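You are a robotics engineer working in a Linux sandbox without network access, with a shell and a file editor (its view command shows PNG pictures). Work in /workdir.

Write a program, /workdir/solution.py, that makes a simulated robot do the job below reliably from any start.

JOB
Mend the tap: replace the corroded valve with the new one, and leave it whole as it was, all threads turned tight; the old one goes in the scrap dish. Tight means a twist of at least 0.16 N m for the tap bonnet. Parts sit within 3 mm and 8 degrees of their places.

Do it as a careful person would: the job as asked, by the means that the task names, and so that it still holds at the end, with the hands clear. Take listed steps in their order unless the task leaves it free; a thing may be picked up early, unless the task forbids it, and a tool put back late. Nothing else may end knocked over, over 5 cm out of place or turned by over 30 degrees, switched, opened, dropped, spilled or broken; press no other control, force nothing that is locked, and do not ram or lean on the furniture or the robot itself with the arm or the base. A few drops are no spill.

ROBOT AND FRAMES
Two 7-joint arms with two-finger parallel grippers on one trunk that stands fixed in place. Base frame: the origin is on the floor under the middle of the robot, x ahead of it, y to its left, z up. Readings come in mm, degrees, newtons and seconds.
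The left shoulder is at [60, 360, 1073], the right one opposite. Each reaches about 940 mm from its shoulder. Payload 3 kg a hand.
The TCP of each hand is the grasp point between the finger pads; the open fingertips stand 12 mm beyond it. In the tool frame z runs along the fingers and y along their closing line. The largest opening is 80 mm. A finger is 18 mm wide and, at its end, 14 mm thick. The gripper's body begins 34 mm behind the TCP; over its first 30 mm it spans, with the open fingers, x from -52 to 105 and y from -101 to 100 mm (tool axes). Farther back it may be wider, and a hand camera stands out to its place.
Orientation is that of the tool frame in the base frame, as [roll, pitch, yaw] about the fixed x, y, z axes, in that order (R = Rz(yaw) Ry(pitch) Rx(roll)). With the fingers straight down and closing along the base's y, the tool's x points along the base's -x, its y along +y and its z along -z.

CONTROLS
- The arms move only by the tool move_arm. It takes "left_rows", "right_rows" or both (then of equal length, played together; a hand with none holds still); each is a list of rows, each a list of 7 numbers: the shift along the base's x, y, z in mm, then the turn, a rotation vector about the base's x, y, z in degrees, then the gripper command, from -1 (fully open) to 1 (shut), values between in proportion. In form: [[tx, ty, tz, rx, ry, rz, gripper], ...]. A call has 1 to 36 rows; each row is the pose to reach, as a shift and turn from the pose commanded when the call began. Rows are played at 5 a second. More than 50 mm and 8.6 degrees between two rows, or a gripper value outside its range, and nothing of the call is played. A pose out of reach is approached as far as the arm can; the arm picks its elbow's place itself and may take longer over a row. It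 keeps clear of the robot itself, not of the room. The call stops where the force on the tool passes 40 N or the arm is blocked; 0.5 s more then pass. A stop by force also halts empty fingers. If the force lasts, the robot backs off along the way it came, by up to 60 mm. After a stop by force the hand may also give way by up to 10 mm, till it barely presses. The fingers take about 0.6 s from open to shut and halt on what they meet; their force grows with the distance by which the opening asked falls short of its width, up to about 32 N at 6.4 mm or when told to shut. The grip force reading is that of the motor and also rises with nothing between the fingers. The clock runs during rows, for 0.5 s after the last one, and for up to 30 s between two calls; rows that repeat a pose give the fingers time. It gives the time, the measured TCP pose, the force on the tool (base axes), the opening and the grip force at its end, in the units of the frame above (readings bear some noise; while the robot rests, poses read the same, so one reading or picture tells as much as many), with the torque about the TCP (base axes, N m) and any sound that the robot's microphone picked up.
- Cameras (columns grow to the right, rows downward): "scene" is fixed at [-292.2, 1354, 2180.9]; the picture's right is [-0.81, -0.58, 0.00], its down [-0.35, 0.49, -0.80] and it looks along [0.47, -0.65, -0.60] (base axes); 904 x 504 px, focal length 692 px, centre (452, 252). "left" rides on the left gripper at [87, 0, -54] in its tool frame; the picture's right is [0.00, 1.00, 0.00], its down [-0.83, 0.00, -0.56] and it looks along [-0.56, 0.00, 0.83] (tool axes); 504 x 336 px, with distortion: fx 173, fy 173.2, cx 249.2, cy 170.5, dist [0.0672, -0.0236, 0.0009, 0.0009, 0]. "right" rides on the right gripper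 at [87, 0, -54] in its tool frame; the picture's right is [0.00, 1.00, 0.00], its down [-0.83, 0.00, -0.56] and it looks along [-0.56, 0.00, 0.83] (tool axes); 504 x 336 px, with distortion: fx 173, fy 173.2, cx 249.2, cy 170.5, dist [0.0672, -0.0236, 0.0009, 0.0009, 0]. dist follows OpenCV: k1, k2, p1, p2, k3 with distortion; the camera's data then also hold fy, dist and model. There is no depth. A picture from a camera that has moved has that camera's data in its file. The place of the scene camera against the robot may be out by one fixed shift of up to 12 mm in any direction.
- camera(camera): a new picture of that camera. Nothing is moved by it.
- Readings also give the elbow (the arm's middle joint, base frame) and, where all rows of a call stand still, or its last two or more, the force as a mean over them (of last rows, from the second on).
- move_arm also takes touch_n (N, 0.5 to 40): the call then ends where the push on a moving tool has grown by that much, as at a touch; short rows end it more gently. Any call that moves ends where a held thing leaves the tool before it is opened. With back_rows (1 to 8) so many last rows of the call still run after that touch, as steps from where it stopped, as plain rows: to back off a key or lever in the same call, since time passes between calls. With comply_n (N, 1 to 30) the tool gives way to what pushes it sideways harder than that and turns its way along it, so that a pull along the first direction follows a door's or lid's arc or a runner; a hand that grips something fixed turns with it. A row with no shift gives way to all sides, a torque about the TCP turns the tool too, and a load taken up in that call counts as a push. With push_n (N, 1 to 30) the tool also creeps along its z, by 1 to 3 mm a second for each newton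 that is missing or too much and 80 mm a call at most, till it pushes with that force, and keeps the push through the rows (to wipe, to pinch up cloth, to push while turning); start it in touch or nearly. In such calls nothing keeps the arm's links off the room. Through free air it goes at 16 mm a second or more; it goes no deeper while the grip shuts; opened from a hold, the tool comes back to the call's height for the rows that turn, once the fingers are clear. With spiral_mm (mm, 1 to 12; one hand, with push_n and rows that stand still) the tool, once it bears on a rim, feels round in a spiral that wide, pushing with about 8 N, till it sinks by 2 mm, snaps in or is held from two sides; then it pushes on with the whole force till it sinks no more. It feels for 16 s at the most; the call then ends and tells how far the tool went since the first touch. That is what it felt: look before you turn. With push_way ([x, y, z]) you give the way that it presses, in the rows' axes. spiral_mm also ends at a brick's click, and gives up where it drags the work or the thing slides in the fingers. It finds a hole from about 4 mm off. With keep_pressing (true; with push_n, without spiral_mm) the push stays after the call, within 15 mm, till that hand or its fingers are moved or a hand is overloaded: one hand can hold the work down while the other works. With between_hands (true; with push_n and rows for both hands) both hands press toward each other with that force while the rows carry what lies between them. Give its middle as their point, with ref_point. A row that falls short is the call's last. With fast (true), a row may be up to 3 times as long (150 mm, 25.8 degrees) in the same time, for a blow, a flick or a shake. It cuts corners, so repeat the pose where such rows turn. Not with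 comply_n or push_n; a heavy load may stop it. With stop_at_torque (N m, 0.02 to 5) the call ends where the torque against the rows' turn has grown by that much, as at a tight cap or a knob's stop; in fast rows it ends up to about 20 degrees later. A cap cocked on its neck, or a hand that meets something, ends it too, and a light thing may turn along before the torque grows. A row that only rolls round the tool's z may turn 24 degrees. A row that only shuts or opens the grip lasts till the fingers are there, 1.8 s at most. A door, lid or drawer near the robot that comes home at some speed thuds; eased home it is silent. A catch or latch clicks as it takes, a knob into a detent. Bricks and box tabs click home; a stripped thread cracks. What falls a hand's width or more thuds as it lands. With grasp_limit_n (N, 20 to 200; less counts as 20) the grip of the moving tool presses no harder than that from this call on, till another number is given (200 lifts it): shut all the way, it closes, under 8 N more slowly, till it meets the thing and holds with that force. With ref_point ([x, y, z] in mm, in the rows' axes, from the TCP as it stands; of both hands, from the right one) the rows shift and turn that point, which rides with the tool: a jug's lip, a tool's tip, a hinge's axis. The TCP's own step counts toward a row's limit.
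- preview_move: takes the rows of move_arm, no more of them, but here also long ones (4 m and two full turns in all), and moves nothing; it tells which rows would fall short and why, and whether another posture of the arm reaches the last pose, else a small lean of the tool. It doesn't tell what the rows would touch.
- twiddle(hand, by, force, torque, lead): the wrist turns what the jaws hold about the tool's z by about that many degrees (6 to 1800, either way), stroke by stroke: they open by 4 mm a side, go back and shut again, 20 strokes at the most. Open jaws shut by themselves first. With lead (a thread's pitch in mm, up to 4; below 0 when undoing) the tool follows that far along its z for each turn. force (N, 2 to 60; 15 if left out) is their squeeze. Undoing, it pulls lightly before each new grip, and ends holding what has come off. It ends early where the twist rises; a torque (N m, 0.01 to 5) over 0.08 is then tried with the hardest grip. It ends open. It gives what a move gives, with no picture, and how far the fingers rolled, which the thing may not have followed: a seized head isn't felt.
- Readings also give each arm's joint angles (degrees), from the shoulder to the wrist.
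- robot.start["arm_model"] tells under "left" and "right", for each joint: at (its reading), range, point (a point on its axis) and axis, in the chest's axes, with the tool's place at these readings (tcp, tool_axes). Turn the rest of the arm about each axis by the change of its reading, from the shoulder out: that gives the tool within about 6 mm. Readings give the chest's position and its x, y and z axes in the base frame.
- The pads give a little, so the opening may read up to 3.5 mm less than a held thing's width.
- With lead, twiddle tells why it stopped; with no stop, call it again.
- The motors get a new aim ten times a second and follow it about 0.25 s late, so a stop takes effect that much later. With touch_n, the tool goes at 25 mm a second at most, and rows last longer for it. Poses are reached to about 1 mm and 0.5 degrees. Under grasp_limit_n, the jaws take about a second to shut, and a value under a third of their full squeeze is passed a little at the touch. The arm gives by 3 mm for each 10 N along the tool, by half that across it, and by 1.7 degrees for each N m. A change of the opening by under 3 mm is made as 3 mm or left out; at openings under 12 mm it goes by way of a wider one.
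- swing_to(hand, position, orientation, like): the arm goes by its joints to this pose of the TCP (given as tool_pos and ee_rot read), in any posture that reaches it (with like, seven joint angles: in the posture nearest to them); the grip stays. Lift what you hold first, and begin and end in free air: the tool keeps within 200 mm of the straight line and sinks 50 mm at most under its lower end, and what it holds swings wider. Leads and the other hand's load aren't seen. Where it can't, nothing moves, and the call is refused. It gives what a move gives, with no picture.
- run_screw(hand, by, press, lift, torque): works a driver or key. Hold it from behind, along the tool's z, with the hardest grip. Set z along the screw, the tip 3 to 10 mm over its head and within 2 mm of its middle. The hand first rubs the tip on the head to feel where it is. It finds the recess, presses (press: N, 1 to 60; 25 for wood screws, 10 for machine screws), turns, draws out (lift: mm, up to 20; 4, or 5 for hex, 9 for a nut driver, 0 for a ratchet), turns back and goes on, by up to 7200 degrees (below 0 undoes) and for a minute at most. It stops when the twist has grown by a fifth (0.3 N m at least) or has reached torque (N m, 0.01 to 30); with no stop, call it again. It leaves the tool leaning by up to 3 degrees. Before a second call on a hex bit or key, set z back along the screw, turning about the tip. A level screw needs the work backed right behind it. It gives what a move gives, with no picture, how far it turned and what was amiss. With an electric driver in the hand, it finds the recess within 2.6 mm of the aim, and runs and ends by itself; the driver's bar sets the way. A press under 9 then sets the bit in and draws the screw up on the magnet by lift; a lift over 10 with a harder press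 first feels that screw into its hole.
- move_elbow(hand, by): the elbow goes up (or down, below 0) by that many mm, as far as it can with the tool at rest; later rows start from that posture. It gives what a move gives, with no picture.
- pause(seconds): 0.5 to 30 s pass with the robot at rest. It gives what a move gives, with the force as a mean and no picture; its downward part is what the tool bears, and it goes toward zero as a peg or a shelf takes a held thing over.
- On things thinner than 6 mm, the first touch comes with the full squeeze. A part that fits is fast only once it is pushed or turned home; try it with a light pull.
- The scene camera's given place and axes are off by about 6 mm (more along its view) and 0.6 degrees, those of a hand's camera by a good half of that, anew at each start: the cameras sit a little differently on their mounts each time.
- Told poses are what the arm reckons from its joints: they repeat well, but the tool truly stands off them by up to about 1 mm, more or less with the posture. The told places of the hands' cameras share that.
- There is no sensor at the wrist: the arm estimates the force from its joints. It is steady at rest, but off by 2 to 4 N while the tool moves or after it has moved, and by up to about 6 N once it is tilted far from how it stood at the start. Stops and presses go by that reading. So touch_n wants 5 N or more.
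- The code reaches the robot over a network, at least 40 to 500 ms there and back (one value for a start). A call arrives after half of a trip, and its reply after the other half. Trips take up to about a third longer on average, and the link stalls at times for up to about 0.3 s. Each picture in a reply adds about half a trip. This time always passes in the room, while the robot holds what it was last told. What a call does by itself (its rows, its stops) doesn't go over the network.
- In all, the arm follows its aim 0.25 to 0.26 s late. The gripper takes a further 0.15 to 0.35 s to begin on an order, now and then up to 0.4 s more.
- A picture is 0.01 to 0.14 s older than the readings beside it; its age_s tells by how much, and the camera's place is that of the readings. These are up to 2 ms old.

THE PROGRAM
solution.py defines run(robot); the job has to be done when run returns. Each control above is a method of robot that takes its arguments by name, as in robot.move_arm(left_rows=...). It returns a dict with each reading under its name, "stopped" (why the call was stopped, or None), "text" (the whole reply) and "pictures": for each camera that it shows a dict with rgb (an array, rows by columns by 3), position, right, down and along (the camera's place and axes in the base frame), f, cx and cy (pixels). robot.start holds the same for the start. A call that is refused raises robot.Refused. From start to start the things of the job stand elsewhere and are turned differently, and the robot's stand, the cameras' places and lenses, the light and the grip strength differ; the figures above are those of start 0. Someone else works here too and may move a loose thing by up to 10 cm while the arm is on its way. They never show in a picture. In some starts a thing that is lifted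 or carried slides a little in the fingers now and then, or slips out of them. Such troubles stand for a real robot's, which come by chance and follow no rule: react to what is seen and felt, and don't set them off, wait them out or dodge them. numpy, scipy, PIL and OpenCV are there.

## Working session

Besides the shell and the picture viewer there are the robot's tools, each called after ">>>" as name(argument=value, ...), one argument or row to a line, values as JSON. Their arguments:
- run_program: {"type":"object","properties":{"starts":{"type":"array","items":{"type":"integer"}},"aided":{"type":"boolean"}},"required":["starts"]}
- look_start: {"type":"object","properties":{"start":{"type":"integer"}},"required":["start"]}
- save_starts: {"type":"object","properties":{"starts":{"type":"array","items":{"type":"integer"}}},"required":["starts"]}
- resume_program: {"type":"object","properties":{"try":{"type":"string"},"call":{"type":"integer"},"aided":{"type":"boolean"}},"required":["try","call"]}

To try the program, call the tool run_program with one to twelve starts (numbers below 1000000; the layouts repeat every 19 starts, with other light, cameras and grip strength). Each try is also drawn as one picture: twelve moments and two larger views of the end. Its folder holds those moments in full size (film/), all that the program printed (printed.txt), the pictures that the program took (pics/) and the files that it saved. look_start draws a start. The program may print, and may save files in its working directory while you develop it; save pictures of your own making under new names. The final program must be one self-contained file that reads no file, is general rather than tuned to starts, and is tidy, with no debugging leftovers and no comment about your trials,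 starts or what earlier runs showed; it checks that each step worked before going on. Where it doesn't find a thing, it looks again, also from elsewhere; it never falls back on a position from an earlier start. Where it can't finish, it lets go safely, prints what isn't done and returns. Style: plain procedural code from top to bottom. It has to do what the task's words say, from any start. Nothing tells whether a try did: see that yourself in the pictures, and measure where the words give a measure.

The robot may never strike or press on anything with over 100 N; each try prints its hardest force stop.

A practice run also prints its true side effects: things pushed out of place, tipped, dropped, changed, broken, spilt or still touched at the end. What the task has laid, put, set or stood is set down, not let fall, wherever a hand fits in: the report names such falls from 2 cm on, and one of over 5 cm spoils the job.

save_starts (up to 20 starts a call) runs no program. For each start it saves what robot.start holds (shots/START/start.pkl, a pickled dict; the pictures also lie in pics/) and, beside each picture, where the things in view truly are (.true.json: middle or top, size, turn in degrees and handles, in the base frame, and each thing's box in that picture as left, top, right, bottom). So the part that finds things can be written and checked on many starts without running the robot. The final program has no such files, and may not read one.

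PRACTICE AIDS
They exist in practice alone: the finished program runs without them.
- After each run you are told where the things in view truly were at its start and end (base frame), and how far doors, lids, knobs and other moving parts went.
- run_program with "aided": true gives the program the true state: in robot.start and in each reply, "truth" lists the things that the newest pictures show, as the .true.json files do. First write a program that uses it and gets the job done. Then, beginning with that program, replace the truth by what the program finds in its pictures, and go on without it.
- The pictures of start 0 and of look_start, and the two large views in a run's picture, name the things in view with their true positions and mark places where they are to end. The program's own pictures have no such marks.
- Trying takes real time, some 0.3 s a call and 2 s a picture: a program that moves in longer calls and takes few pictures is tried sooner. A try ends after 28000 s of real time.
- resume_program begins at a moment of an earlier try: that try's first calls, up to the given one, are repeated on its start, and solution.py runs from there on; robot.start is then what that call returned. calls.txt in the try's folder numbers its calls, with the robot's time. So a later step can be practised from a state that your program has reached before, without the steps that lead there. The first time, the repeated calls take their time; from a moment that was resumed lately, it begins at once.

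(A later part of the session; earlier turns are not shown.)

```bash
cd /workdir && cat src/2_see.py
```

```text
# ---------------------------------------------------------------- pictures

def camera_of(picture, mount=None):
    """Place and axes of a hand camera in the base frame, corrected for how it sits on its mount."""
    mount = now.mount if mount is None else mount
    axes = np.array([picture['right'], picture['down'], picture['along']], float)
    return (picture['position'] + mount[:3] @ axes,
            Rotation.from_rotvec(mount[3:], degrees=True).as_matrix().T @ axes)


def project(picture, points, mount=None):
    """Pixels of points in the base frame."""
    origin, axes = camera_of(picture, mount)
    local = (points - origin) @ axes.T
    depth = np.maximum(local[..., 2], 1e-3)
    x, y = local[..., 0] / depth, local[..., 1] / depth
    k1, k2, p1, p2, k3 = picture['dist']
    r2 = np.minimum(x * x + y * y, 3.2)
    scale = 1 + r2 * (k1 + r2 * (k2 + r2 * k3))
    x, y = (x * scale + 2 * p1 * x * y + p2 * (r2 + 2 * x * x),
            y * scale + 2 * p2 * x * y + p1 * (r2 + 2 * y * y))
    return np.stack([picture['f'] * x + picture['cx'], picture['fy'] * y + picture['cy']], -1)


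def sample(image, pixels):
    pixels = np.clip(pixels, -10, 10000).astype(np.float32)
    return cv2.remap(image, pixels[..., 0], pixels[..., 1], cv2.INTER_LINEAR)


def unhidden(picture):
    """1 where the picture isn't taken up by the open hand, else 0."""
    rows, columns = np.indices(picture['rgb'].shape[:2])
    below, aside = rows - picture['cy'], abs(columns - picture['cx'])
    return ((below < 32) | (below < 115) & (aside < 52)).astype(np.float32)


def tap_guesses(picture):
    """The frames [x, y, z, yaw] that look most like the tap's plate in a picture."""
    blue = np.log(picture['rgb'][..., 2].astype(np.float32) + 25)
    red = np.log(picture['rgb'][..., 0].astype(np.float32) + 25)
    spots = cv2.GaussianBlur(blue, (0, 0), 1) - cv2.GaussianBlur(blue, (0, 0), 2.2)
    spots *= unhidden(picture)
    peaks = np.argwhere((spots == ndimage.maximum_filter(spots, 5)) & (spots > 0.02))
    peaks = peaks[np.argsort(-spots[tuple(peaks.T)])[:250], ::-1].astype(float)
    if len(peaks) < 2:
        return []
    matrix = np.array([[picture['f'], 0, picture['cx']], [0, picture['fy'], picture['cy']], [0, 0, 1]])
    origin, axes = camera_of(picture)
    flat = cv2.undistortPoints(peaks[:, None], matrix, np.array(picture['dist'], float))[:, 0]
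    rays = np.c_[flat, np.ones(len(flat))] @ axes
    rays = rays[rays[:, 2] < -0.5]
    rays /= -rays[:, 2:]

    # Any two spots may be the bolts at the ends of a long side: their distance then gives the height.
    first, second = np.nonzero(~np.eye(len(rays), dtype=bool))
    along = rays[second] - rays[first]
    depth = (BOLTS[1, 1] - BOLTS[0, 1]) / np.linalg.norm(along, axis=1)
    table = origin[2] - depth - BOLTS[0, 2]
    keep = (table > TABLE_RANGE[0]) & (table < TABLE_RANGE[1]) & (along[:, 1] > 0)
    if not keep.any():
        return []
    y = np.tile(along[keep] / np.linalg.norm(along[keep], axis=1)[:, None], (2, 1))
    x = np.cross(y, [0, 0, 1])
    corners = np.tile(origin + rays[first[keep]] * depth[keep, None], (2, 1))
    sides = np.repeat(BOLTS[[0, 2], 0], keep.sum())[:, None]
    middles = corners - sides * x - BOLTS[0, 1] * y - [0, 0, BOLTS[0, 2]]

    def at(image, points):
        points = (middles[:, None] + points[:, :1] * x[:, None] + points[:, 1:2] * y[:, None]
                  + points[:, 2:] * [0, 0, 1])
        return sample(image, project(picture, points))

    def stronger(image, points, others, by):
        return np.clip((at(image, points) - at(image, others)) / by, 0, 1)

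    long, short = box((-1, 1), (-70, -50, -30, -10, 10, 30, 50, 70), (10,)), box((-15, 0, 15), (-1, 1), (10,))
    rim = np.vstack([long * [31, 1, 1], short * [1, 90, 1]])
    outside = np.vstack([long * [47, 1, 1], short * [1, 106, 1]])
    pipe = box((0,), (-55, -40, -25, 0, 25), (58,))
    edge = stronger(red, outside, rim, 0.4).mean(1)
    bolts = np.minimum(stronger(blue, BOLTS[:4], BOLTS[:4] * [1, 0.86, 1], 0.3),
                       stronger(blue, BOLTS[:4], BOLTS[:4] * [0.55, 1, 1], 0.3)).mean(1)
    block = np.clip(at(ndimage.maximum_filter(spots, 3), BOLTS[4:]) / 0.08, 0, 1).mean(1)
    brass = np.clip((at(red - blue, pipe) - np.median(at(red - blue, outside), axis=1)[:, None]) / 0.3, 0, 1).mean(1)
    scores = 0.4 * edge + 0.3 * bolts + 0.15 * block + 0.15 * brass
    return [np.array([*middles[k], np.degrees(np.arctan2(x[k, 1], x[k, 0]))])
            for k in np.argsort(-scores)[:6] if scores[k] > 0.55]


def find_bolt(picture, number, reach):
    """The pixel of a bolt that lies within reach of where it should, or None."""
    radius, cell = BOLT_RADII[number], 0.5
    inner = np.arange(-radius - 3, radius + 3 + cell / 2, cell)
    outer = inner[0] - reach + cell * np.arange(len(inner) + round(2 * reach / cell))
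    pixels = project(picture, to_base(BOLTS[number] + box(outer, outer, (0,)))).reshape(len(outer), -1, 2)
    if sample(unhidden(picture), pixels).min() < 1:
        return None
    distance = np.hypot(*np.meshgrid(inner, inner))
    disc = np.clip((radius - distance) / 2 + 0.5, 0, 1).astype(np.float32)
    match = cv2.matchTemplate(sample(picture['rgb'][..., 2].astype(np.float32), pixels), disc,
                              cv2.TM_CCOEFF_NORMED, mask=(distance <= radius + 3).astype(np.float32))
    match = np.nan_to_num(match, posinf=0, neginf=0)
    i, j = np.unravel_index(match.argmax(), match.shape)
    if min(i, j) == 0 or max(i, j) == len(match) - 1 or match[i, j] < 0.8:
        return None
    peak = [k + (c - a) / 2 / max(2 * b - a - c, 1e-6)
            for k, (a, b, c) in ((i, match[i - 1:i + 2, j]), (j, match[i, j - 1:j + 2]))]
    return project(picture, to_base(BOLTS[number] + [peak[0] * cell - reach, peak[1] * cell - reach, 0]))


def calibrate(pictures, felt=False):
    """Fit the tap's frame and the camera's mount to the bolts; tell how many bolts fit.

    With felt, the height of the frame is known by touch and stays."""
    for reach in (10, 5, 3):
        found = [(picture, number, find_bolt(picture, number, reach))
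                 for picture in pictures for number in range(len(BOLTS))]
        found = [bolt for bolt in found if bolt[2] is not None]
        if len(found) < 3:
            return 0
        start = np.r_[now.frame, np.zeros(6)]
        weights = [0, 0, 10 if felt else 0, 0] + [0.08] * 3 + [0.7] * 3

        def errors(guess):
            points = to_base(BOLTS, guess[:4])
            return np.concatenate([project(picture, points[number], guess[4:]) - pixel
                                   for picture, number, pixel in found] + [weights * (guess - start)])

        fit = optimize.least_squares(errors, np.r_[now.frame, now.mount], loss='soft_l1', f_scale=0.5)
        now.frame, now.mount = fit.x[:4], fit.x[4:]
    return int((np.linalg.norm(fit.fun[:-10].reshape(-1, 2), axis=1) < 1.5).sum())


def spot_tap(picture):
    """Set the frame to the tap, if the picture shows it with at least four of its bolts."""
    best = 3, now.frame
    for frame in tap_guesses(picture):
        now.frame, now.mount = frame, np.zeros(6)
        count = calibrate([picture])
        if count > best[0]:
            best = count, now.frame
    now.frame, now.mount = best[1], np.zeros(6)
    return best[0] > 3


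def top_view(picture):
    """A picture as it falls on the table's map: where it shows wood or paper, and how brass, grey or green it is."""
    logs = np.log(cv2.GaussianBlur(picture['rgb'].astype(np.float32), (0, 0), 0.7) + 6)
    x, y, z = np.broadcast_arrays(MAP_X[:, None], MAP_Y, 0)
    pixels = project(picture, to_base(np.stack([x, y, z], -1)))
    seen = sample(unhidden(picture), pixels) > 0.99
    red, warm = sample(logs[..., 0] - logs[..., 1], pixels), sample(logs[..., 0] - logs[..., 2], pixels)

    # Colours are judged against the wood in front of the tap and the grey of its plate.
    bare = seen & (abs(x + 100) < 50) & (abs(y - 50) < 300)
    if now.wood is None or bare.sum() > 15000:
        now.wood = np.median(red[bare]), np.median(warm[bare])
    red, warm = red - now.wood[0], warm - now.wood[1]
    if now.neutral is None:
        now.neutral = min(np.median(warm[(abs(x + 29) < 5) & (abs(y + 15) < 55)]), -0.15)
    wood = seen & (warm > 0.6 * now.neutral) & (warm < 0.25) & (red < 0.13)

    # Glare makes the wood paler and deep shade makes it warmer, so things are set against the wood near them.
    weight = wood.astype(np.float32)
    near = cv2.blur(warm * weight, (61, 61)) / (cv2.blur(weight, (61, 61)) + 0.02)
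    return SimpleNamespace(
        eye=from_base(camera_of(picture)[0]), seen=seen, wood=wood, paper=warm < 0.8 * now.neutral,
        brass=np.clip((warm - near - 0.1) / 0.3, 0, 1),
        grey=np.clip(((warm - near) / (now.neutral - near) - 0.3) / 0.35, 0, 1),
        green=np.clip((-red - 0.3) / 0.2, 0, 1))


def cast(view, points):
    """Where points appear on the table, seen from the camera."""
    return view.eye[:2] + (points[:, :2] - view.eye[:2]) * view.eye[2] / np.maximum(view.eye[2] - points[:, 2:], 10)


def paint(mask, corner, outline, value=1):
    hull = cv2.convexHull(np.round((outline - corner)[:, ::-1] * 16).astype(np.int32))
    cv2.fillConvexPoly(mask, hull, value, shift=4)


def in_sight(view, but=None):
    """The cells of the map that a view shows, without the floor and what known things cover."""
    covered = np.zeros(view.seen.shape, np.uint8)
    for piece in obstacles(but):
        paint(covered, MAP_CORNER, cast(view, piece))
    return view.seen & ~now.floor & (cv2.dilate(covered, np.ones((9, 9), np.uint8)) == 0)


def likeness(thing, place, view, sight):
    """How well a thing at this place accounts for the colours in and round its outline, 0 to 1."""
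    outlines = [cast(view, piece) for piece in placed(thing, place)]
    rim = 12 if thing is DISH else 5
    low = np.floor(np.vstack(outlines).min(0)).astype(int) - rim - MAP_CORNER
    high = np.ceil(np.vstack(outlines).max(0)).astype(int) + rim + 1 - MAP_CORNER
    if (low < 0).any() or (high > sight.shape).any():
        return 0
    window = np.s_[low[0]:high[0], low[1]:high[1]]
    labels = np.zeros(high - low, np.uint8)
    for number, outline in enumerate(outlines):
        paint(labels, MAP_CORNER + low, outline, number + 1)
    colours = [getattr(view, colour)[window] for colour, _ in thing.pieces]
    inside = (labels > 0) & sight[window]
    around = (cv2.dilate(labels, np.ones((2 * rim + 1,) * 2, np.uint8)) > 0) & (labels == 0) & sight[window]
    hits = sum(colour[inside & (labels == number + 1)].sum() for number, colour in enumerate(colours))
    hidden = (labels > 0).sum() - inside.sum()
    return hits / (inside.sum() + hidden / 2 + colours[0][around].sum())


def climb(score, place, steps):
    """Go uphill from a place in ever smaller steps."""
    place, best = np.array(place, float), score(place)
    for scale in (1, 0.5, 0.25, 0.125):
        for _ in range(12):
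            tries = [place + sign * scale * step for step in np.diag(steps) if step.any() for sign in (1, -1)]
            scores = [score(other) for other in tries]
            if max(scores) <= best:
                break
            place, best = tries[np.argmax(scores)], max(scores)
    return best, place


def find(thing, view):
    """The place at which a view best shows a thing, and how well."""
    sight = in_sight(view, thing)
    colour, corners = thing.pieces[0]
    size = int(np.ptp(corners[:, 1]))
    shown = (getattr(view, colour) * sight).astype(np.float32)
    blobs = cv2.blur(shown, (size, size)) - cv2.blur(shown, (size * 2 + 15, size * 2 + 15))
    blobs[~now.table] = 0
    best = 0, None
    for _ in range(4):
        cell = np.array(np.unravel_index(blobs.argmax(), blobs.shape))
        if blobs[tuple(cell)] < 0.12:
            break
        cv2.circle(blobs, (int(cell[1]), int(cell[0])), size + 15, 0, -1)
        middle = corners[:, 2].mean()
        xy = view.eye[:2] + (cell + MAP_CORNER - view.eye[:2]) * (1 - middle / view.eye[2])
        for pitch in thing.rests:
            lying = 45 < pitch < 135
            yaws = range(0, 360, 30) if lying else range(0, 180, 20) if thing in (BONNET, DISH) else (0,)
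            offset = (thing.height / 2 - middle) * lying

            def score(place):
                return likeness(thing, place, view, sight)

            start = max(([*xy + offset * heading(yaw), yaw, pitch] for yaw in yaws), key=score)
            fit = climb(score, start, [4, 4, 12 * (len(yaws) > 1), 0])
            if fit[0] > best[0] and now.table[tuple(np.round(fit[1][:2]).astype(int) - MAP_CORNER)]:
                best = fit
    return best


def map_table(views):
    """Note the table top, the floor beside it, and the foot of the leaflets that stand at its back."""
    def opened(mask, size):
        return cv2.morphologyEx(mask.astype(np.uint8), cv2.MORPH_OPEN, np.ones(size, np.uint8)) > 0

    sights = [in_sight(view) for view in views]
    wood = opened(np.any([view.wood & sight for view, sight in zip(views, sights)], 0), (9, 9))
    paper = opened(np.any([view.paper & sight for view, sight in zip(views, sights)], 0) & ~wood, (21, 61))
    paper[MAP_X < 40] = False
    paper[-1] = True
    now.wall = ndimage.minimum_filter1d(MAP_X[paper.argmax(0)], 61)
    ahead = MAP_X[:, None] < now.wall
    labels, _ = ndimage.label(wood & ahead)
    table = np.zeros(wood.shape, np.uint8)
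    paint(table, 0, np.argwhere(labels == 1 + np.bincount(labels.ravel())[1:].argmax()))
    now.inland = ndimage.distance_transform_edt(np.pad(table, 1))[1:-1, 1:-1]
    now.table = (now.inland > 4) & ahead
    now.floor = ~now.table & (MAP_X[:, None] < now.wall - 10)
```

```bash
cd /workdir && cat dev/lib.py dev/a1.py dev/vis.py dev/t8.py dev/pl.py
```

```text
import sys,glob,json,pickle,time
from vis import save, logpics, start
exec(''.join(open(f).read() for f in sorted(glob.glob('/workdir/src/[0-9]_*.py'))))
def reset():
    now.frame=np.array([0,0,740,0.]); now.mount=np.zeros(6); now.wood=None; now.neutral=None; now.floor=np.zeros((len(MAP_X),len(MAP_Y)),bool); now.places={}; now.stack=134
    now.table=np.broadcast_to((MAP_X<160)[:,None],(len(MAP_X),len(MAP_Y))); now.wall=np.full(len(MAP_Y),50.)
def true0(s):
    return {t['name']:t for f in glob.glob(f'/workdir/shots/{s%19}/pics/*.true.json') for t in json.load(open(f))['things']}
import numpy as np, pickle
from types import SimpleNamespace
from scipy.spatial.transform import Rotation

now = SimpleNamespace(robot=None, reading=None, aim={}, turn={}, gap={})
LOG = []

def attitude(pose):
    return Rotation.from_euler('ZY', [pose[3], 180 - pose[4]], degrees=True)

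def measured(hand):
    turn = Rotation.from_euler('xyz', now.reading[hand + '_ee_rot'], degrees=True)
    _, y, z = turn.as_matrix().T
    last = now.aim[hand][3] if hand in now.aim else 0
    yaw = last + (np.degrees(np.arctan2(-y[0], y[1])) - last + 180) % 360 - 180
    tilt = np.degrees(np.arctan2(z[0] * y[1] - z[1] * y[0], -z[2]))
    return np.array([*now.reading[hand + '_tool_pos'], yaw, tilt]), turn

def sync(hand):
    now.aim[hand], now.turn[hand] = measured(hand)

def rows_to(hand, poses):
    back = now.turn[hand].inv()
    return [[*map(float, p[:3] - now.aim[hand][:3]), *map(float, (attitude(p) * back).as_rotvec(degrees=True)), float(1 - now.gap[hand] / 40)] for p in poses]

def note(hand, tag):
    r = now.reading
    m = measured(hand)[0]
    print(f'{tag:8s} t{r["time"]:6.1f}', np.round(m, 1), 'err', np.round(m - now.aim[hand], 1)[:3], 'F', r[hand + '_wrist_force'], 'gap', r[hand + '_finger_gap'], 'q', r[hand + '_joint angles'], r['stopped'] or '')
    extra = [l for l in r['text'].split('\n') if not l.startswith(('left_', 'right_', 'chest', 'time', 'left joints', 'right joints'))]
    if extra: print('     ', extra)
    LOG.append((tag, r))

def play(hand, poses, tag='go', **options):
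    now.reading = now.robot.move_arm(**{hand + '_rows': rows_to(hand, poses)}, **options)
    if now.reading['stopped'] or 'out of reach' in now.reading['text']:
        sync(hand)
    else:
        now.aim[hand], now.turn[hand] = np.array(poses[-1], float), attitude(poses[-1])
    note(hand, tag)
    return now.reading['stopped']

def move(hand, pose, step=40, hold=0, tag='go', **options):
    start, pose = now.aim[hand], np.array(pose, float)
    d = pose - start
    roll = np.linalg.norm(d[:3]) < .01 and abs(d[4]) < .01
    count = int(np.ceil(max(np.linalg.norm(d[:3]) / step, np.hypot(d[3], d[4]) / (19 if roll else 8), 1e-3)))
    poses = [start + d * k / count for k in range(1, count + 1)] + [pose] * hold
    chunk = 9 if roll else 21
    for k in range(0, len(poses), chunk):
        if play(hand, poses[k:k + chunk], tag, **options):
            return now.reading['stopped']

def jaws(hand, gap, hold=0):
    now.gap[hand] = gap
    play(hand, [now.aim[hand]] * (1 + hold), 'jaws')

def look(hand, tag='cam'):
    r = now.robot.camera(camera=hand)
    r['pose'] = {k: v for k, v in now.reading.items() if k.startswith(('left_', 'right_'))}
    LOG.append((tag, r))
    return r

def truth(name):
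    for tag, r in LOG[::-1]:
        for x in r.get('truth') or []:
            if x['name'] == name: return x

def run(robot):
    now.robot, now.reading = robot, robot.start
    LOG.append(('start', robot.start))
    try:
        for hand in ('left', 'right'):
            sync(hand); now.gap[hand] = 80
        a = now.aim['right']
        move('right', [a[0], a[1], max(a[2], 1100), 0, 0])
        move('right', [380, -480, 1150, 0, 0])
        h = 'left'
        a = now.aim[h]
        move(h, [a[0], a[1], max(a[2], 1080), 0, 0])
        for v in ([400, 300], [450, -50], [650, 120]):
            move(h, [*v, 1080, 0, -20], hold=2); look(h, 'survey')
        t = truth('tap bonnet'); x, y = t['centre'][:2]; F = t['yaw'] + 90
        move(h, [x, y, 1080, F, 0])
        move(h, [x, y, 980, F, 0], hold=3); look(h, 'tap')
        move(h, [x, y, 905, F, 0], hold=3); look(h, 'tap')
        for yaw in (45, 90, 0, -45, -90):
            move(h, [x, y, 905, F + yaw, 0], hold=4); look(h, 'tap')
        jaws(h, 0)
        move(h, [x, y, 880, F - 90, 0], step=2, touch_n=6, tag='touch')
        now.reading = robot.pause(seconds=1); note(h, 'pause')
        move(h, [x, y, 895, F - 90, 0])
        jaws(h, 40)
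        f = np.array([np.cos(np.radians(F)), np.sin(np.radians(F))])
        for off in (2, -2, 0):
            p = np.array([x, y]) + f * off
            move(h, [*p, 868, F - 90, 0], hold=6)
            jaws(h, 0)
            now.reading = robot.pause(seconds=1); note(h, 'pause')
            now.reading = robot.pause(seconds=2); note(h, 'pause')
            if off == 0: look(h, 'held')
            jaws(h, 40)
        jaws(h, 0)
        move(h, [x, y, 868, F, 0])
        jaws(h, 40)
        for off in (2, -2, 0):
            p = np.array([x, y]) + np.array([-f[1], f[0]]) * off
            move(h, [*p, 868, F, 0], hold=6)
            jaws(h, 0)
            now.reading = robot.pause(seconds=1); note(h, 'pause')
            if off == 0: look(h, 'held')
            jaws(h, 40)
        move(h, [x, y, 1000, F, 0])
    finally:
        pickle.dump(LOG, open('log.pkl', 'wb'))
import numpy as np, cv2, pickle, glob, json
from scipy.spatial.transform import Rotation as Rot
def axes(pic): return np.array([pic['right'], pic['down'], pic['along']], float)
def project(pic, P):
    q = (np.asarray(P, float) - pic['position']) @ axes(pic).T
    z = np.maximum(q[..., 2], 1e-3)
    x, y = q[..., 0] / z, q[..., 1] / z
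    if 'dist' in pic:
        k1, k2, p1, p2, k3 = pic['dist']
        r2 = x*x + y*y
        rr = np.minimum(r2, 3.2)
        k = 1 + rr*(k1 + rr*(k2 + rr*k3))
        x, y = x*k + 2*p1*x*y + p2*(r2 + 2*x*x), y*k + p1*(r2 + 2*y*y) + 2*p2*x*y
    return np.stack([pic['f']*x + pic['cx'], pic.get('fy', pic['f'])*y + pic['cy']], -1)
def ortho(pic, c, half, res, z):
    xs = np.arange(-half, half, res)
    X, Y = np.meshgrid(c[0] - xs, c[1] - xs, indexing='ij')
    uv = project(pic, np.stack([X, Y, np.full_like(X, z)], -1)).astype(np.float32)
    return cv2.remap(pic['rgb'], uv[..., 0], uv[..., 1], cv2.INTER_LINEAR)
def logpics(run, cam='left'):
    L = pickle.load(open(f'/workdir/runs/{run}/log.pkl', 'rb'))
    out = []
    for tag, r in L:
        if cam in (r.get('pictures') or {}):
            p = dict(r['pictures'][cam]); p['pose'] = r.get('pose', r); p['truth'] = r.get('truth'); p['tag'] = tag
            out.append(p)
    return out
def start(s): return pickle.load(open(f'/workdir/shots/{s}/start.pkl', 'rb'))
def save(name, ims, n):
    h = max(i.shape[0] for i in ims); w = max(i.shape[1] for i in ims)
    M = np.zeros((h*((len(ims)+n-1)//n), w*n, 3), np.uint8)
    for k, i in enumerate(ims):
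        if i.ndim == 2: i = np.dstack([i]*3)
        M[h*(k//n):h*(k//n)+i.shape[0], w*(k%n):w*(k%n)+i.shape[1]] = i
    cv2.imwrite(f'/workdir/pics/{name}.png', M[..., ::-1])
from lib import *
ims=[]
for s in (22,23,31,36):
    P=logpics(f'016_start{s}')[1:]; reset(); T=true0(s); t=T['tap bonnet']
    k=1 if s==22 else 2
    spot_tap(P[k]); use=[P[3],P[k],P[4],P[5],P[9]]
    n=calibrate(use); print(s,n,np.round(now.frame-[*t['centre'][:2],740,t['yaw']+90],1),np.round(now.mount,1))
    now.frame[2]=740; n=calibrate(use,True); print(s,n,np.round(now.frame-[*t['centre'][:2],740,t['yaw']+90],1),np.round(now.mount,1))
    t0=time.time(); V=[top_view(p) for p in use]; print('t',time.time()-t0)
    for thing in (DISH,NEW_VALVE):
        if thing is NEW_VALVE: map_table(V)
        tr=[x for p in P for x in p['truth'] if x['name']==thing.name][0]
        R=[]
        for v in V:
            t0=time.time(); q,pl=find(thing,v); R.append((q,pl))
            print('  ',thing.name,'%.2f'%q,None if pl is None else (np.round(to_base([*pl[:2],0])[:2]-tr['centre'][:2],1),np.round(pl[2:])),'%.1fs'%(time.time()-t0))
        now.places[thing.name]=max(R,key=lambda r:r[0])[1]
    v=V[0]; im=np.dstack([v.brass,v.wood*.5,v.grey])*255*(in_sight(v)*.6+.4)[...,None]; im=im.astype(np.uint8)
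    m=np.dstack([np.clip(now.inland*2,0,255),now.table*100,now.table*0]).astype(np.uint8)
    for j in range(len(MAP_Y)): m[int(now.wall[j]-MAP_X[0]),j]=255; im[int(now.wall[j]-MAP_X[0]),j]=255
    ims+=[cv2.resize(i[::-1,::-1],None,fx=.6,fy=.6,interpolation=cv2.INTER_AREA) for i in (im,m)]
save('a',ims,2)
import sys,pickle,numpy as np
from scipy.spatial.transform import Rotation as Rot
L=pickle.load(open(f'/workdir/runs/{sys.argv[1]}/log.pkl','rb'))
a,b=int(sys.argv[2]),int(sys.argv[3])
for k,(tag,r) in list(enumerate(L))[a:b]:
    if 'left_tool_pos' not in r: print(k,tag); continue
    R=Rot.from_euler('xyz',r['left_ee_rot'],degrees=True).as_matrix()
    print(k,tag,r['time'],*r['left_tool_pos'],'yaw %.1f'%np.degrees(np.arctan2(-R[0,1],R[1,1])),'lean %.1f %.1f'%tuple(np.degrees(R[:2,2])),'F',*r['left_wrist_force'],'g',r['left_finger_gap'],'q',*[int(x) for x in r['left_joint angles']],(r['stopped'] or '')[:20])
```

```bash
cd /workdir && for s in $(seq 0 18); do python - <<EOF
import json,glob
T={t['name']:t for f in glob.glob('/workdir/shots/$s/pics/*.true.json') for t in json.load(open(f))['things']}
b=T.get('tap bonnet')
def c(n):
    t=T.get(n)
    return None if t is None else ([round(x) for x in t['centre'][:2]], round(t.get('yaw',0)))
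print($s,'tap',c('tap bonnet'),'valve',c('new valve'),'dish',c('scrap dish'))
EOF
done; cat runs/017_start0/calls.txt | head -20; python -c "
import json,glob
print(json.load(open(glob.glob('/workdir/shots/0/pics/*scene.true.json')[0])))"
```

```text
0 tap ([730, 140], -90) valve ([651, 87], -177) dish ([684, -100], -83)
1 tap ([730, 140], -90) valve ([590, -20], 103) dish ([753, -70], -88)
2 tap ([680, 190], -90) valve ([546, 11], 55) dish ([710, -80], -90)
3 tap ([380, 90], -90) valve ([451, 114], 153) dish ([410, -180], -90)
4 tap ([686, 78], -135) valve ([628, -58], 116) dish ([454, -57], -4)
5 tap ([630, 140], -90) valve ([590, 8], -74) dish ([660, -130], -90)
6 tap ([730, 140], -90) valve ([605, 56], -168) dish ([684, -120], -63)
7 tap ([680, 140], -90) valve ([535, 99], -25) dish ([647, -111], -171)
8 tap ([730, 140], -90) valve ([671, 29], -166) dish ([715, -75], -44)
9 tap ([730, 140], -90) valve ([600, 52], -92) dish ([658, -116], 177)
10 tap ([680, 190], -90) valve ([733, 13], 146) dish ([710, -80], -90)
11 tap ([730, 140], -90) valve ([661, -2], 179) dish ([760, -130], -90)
12 tap ([630, 90], -90) valve ([636, -163], -104) dish None
13 tap ([730, 140], -90) valve ([784, 18], -134) dish ([760, -130], -90)
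14 tap ([680, 90], -90) valve ([537, -85], 64) dish ([686, -96], 148)
15 tap ([680, 240], -90) valve ([607, -42], 121) dish ([710, -30], -90)
16 tap ([730, 90], -90) valve ([644, 26], 169) dish ([600, -75], 96)
17 tap ([730, 140], -90) valve ([802, 59], 56) dish ([664, -22], 58)
18 tap ([680, 90], -90) valve ([569, -143], 129) dish ([710, -180], -90)
1 2.6 s move_arm
2 3.6 s move_arm
3 3.8 s preview_move
4 3.9 s preview_move
5 4.1 s preview_move
6 4.2 s preview_move
7 4.3 s preview_move
8 4.5 s preview_move
9 4.6 s preview_move
10 4.8 s preview_move
11 4.9 s preview_move
12 5.0 s preview_move
13 5.2 s preview_move
14 5.3 s preview_move
15 5.5 s preview_move
16 6.9 s move_arm
17 8.3 s move_arm
18 12.2 s move_arm
19 12.3 s camera
20 14.4 s move_arm
{'time_s': 0.0, 'things': [{'name': 'new valve', 'centre': [651.0, 87.0, 762.0], 'size': [17.0, 17.0, 44.0], 'yaw': -177.0, 'tilt': 0, 'foot_top_z': [740.0, 784.0], 'box': [450, 299, 456, 312]}, {'name': 'tap bonnet', 'centre': [730.0, 140.0, 842.0], 'size': [52.0, 36.0, 64.0], 'yaw': -90.0, 'tilt': 0, 'foot_top_z': [810.0, 874.0], 'box': [414, 272, 427, 296]}, {'name': 'scrap', 'top': [684.0, -100.0, 744.0], 'size': [104.0, 84.0], 'yaw': -83.0}, {'name': 'scrap dish', 'centre': [684.0, -100.0, 751.0], 'size': [110.0, 90.0, 22.0], 'yaw': -83.0, 'tilt': 0, 'foot_top_z': [740.0, 762.0], 'box': [467, 263, 498, 288]}]}
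```

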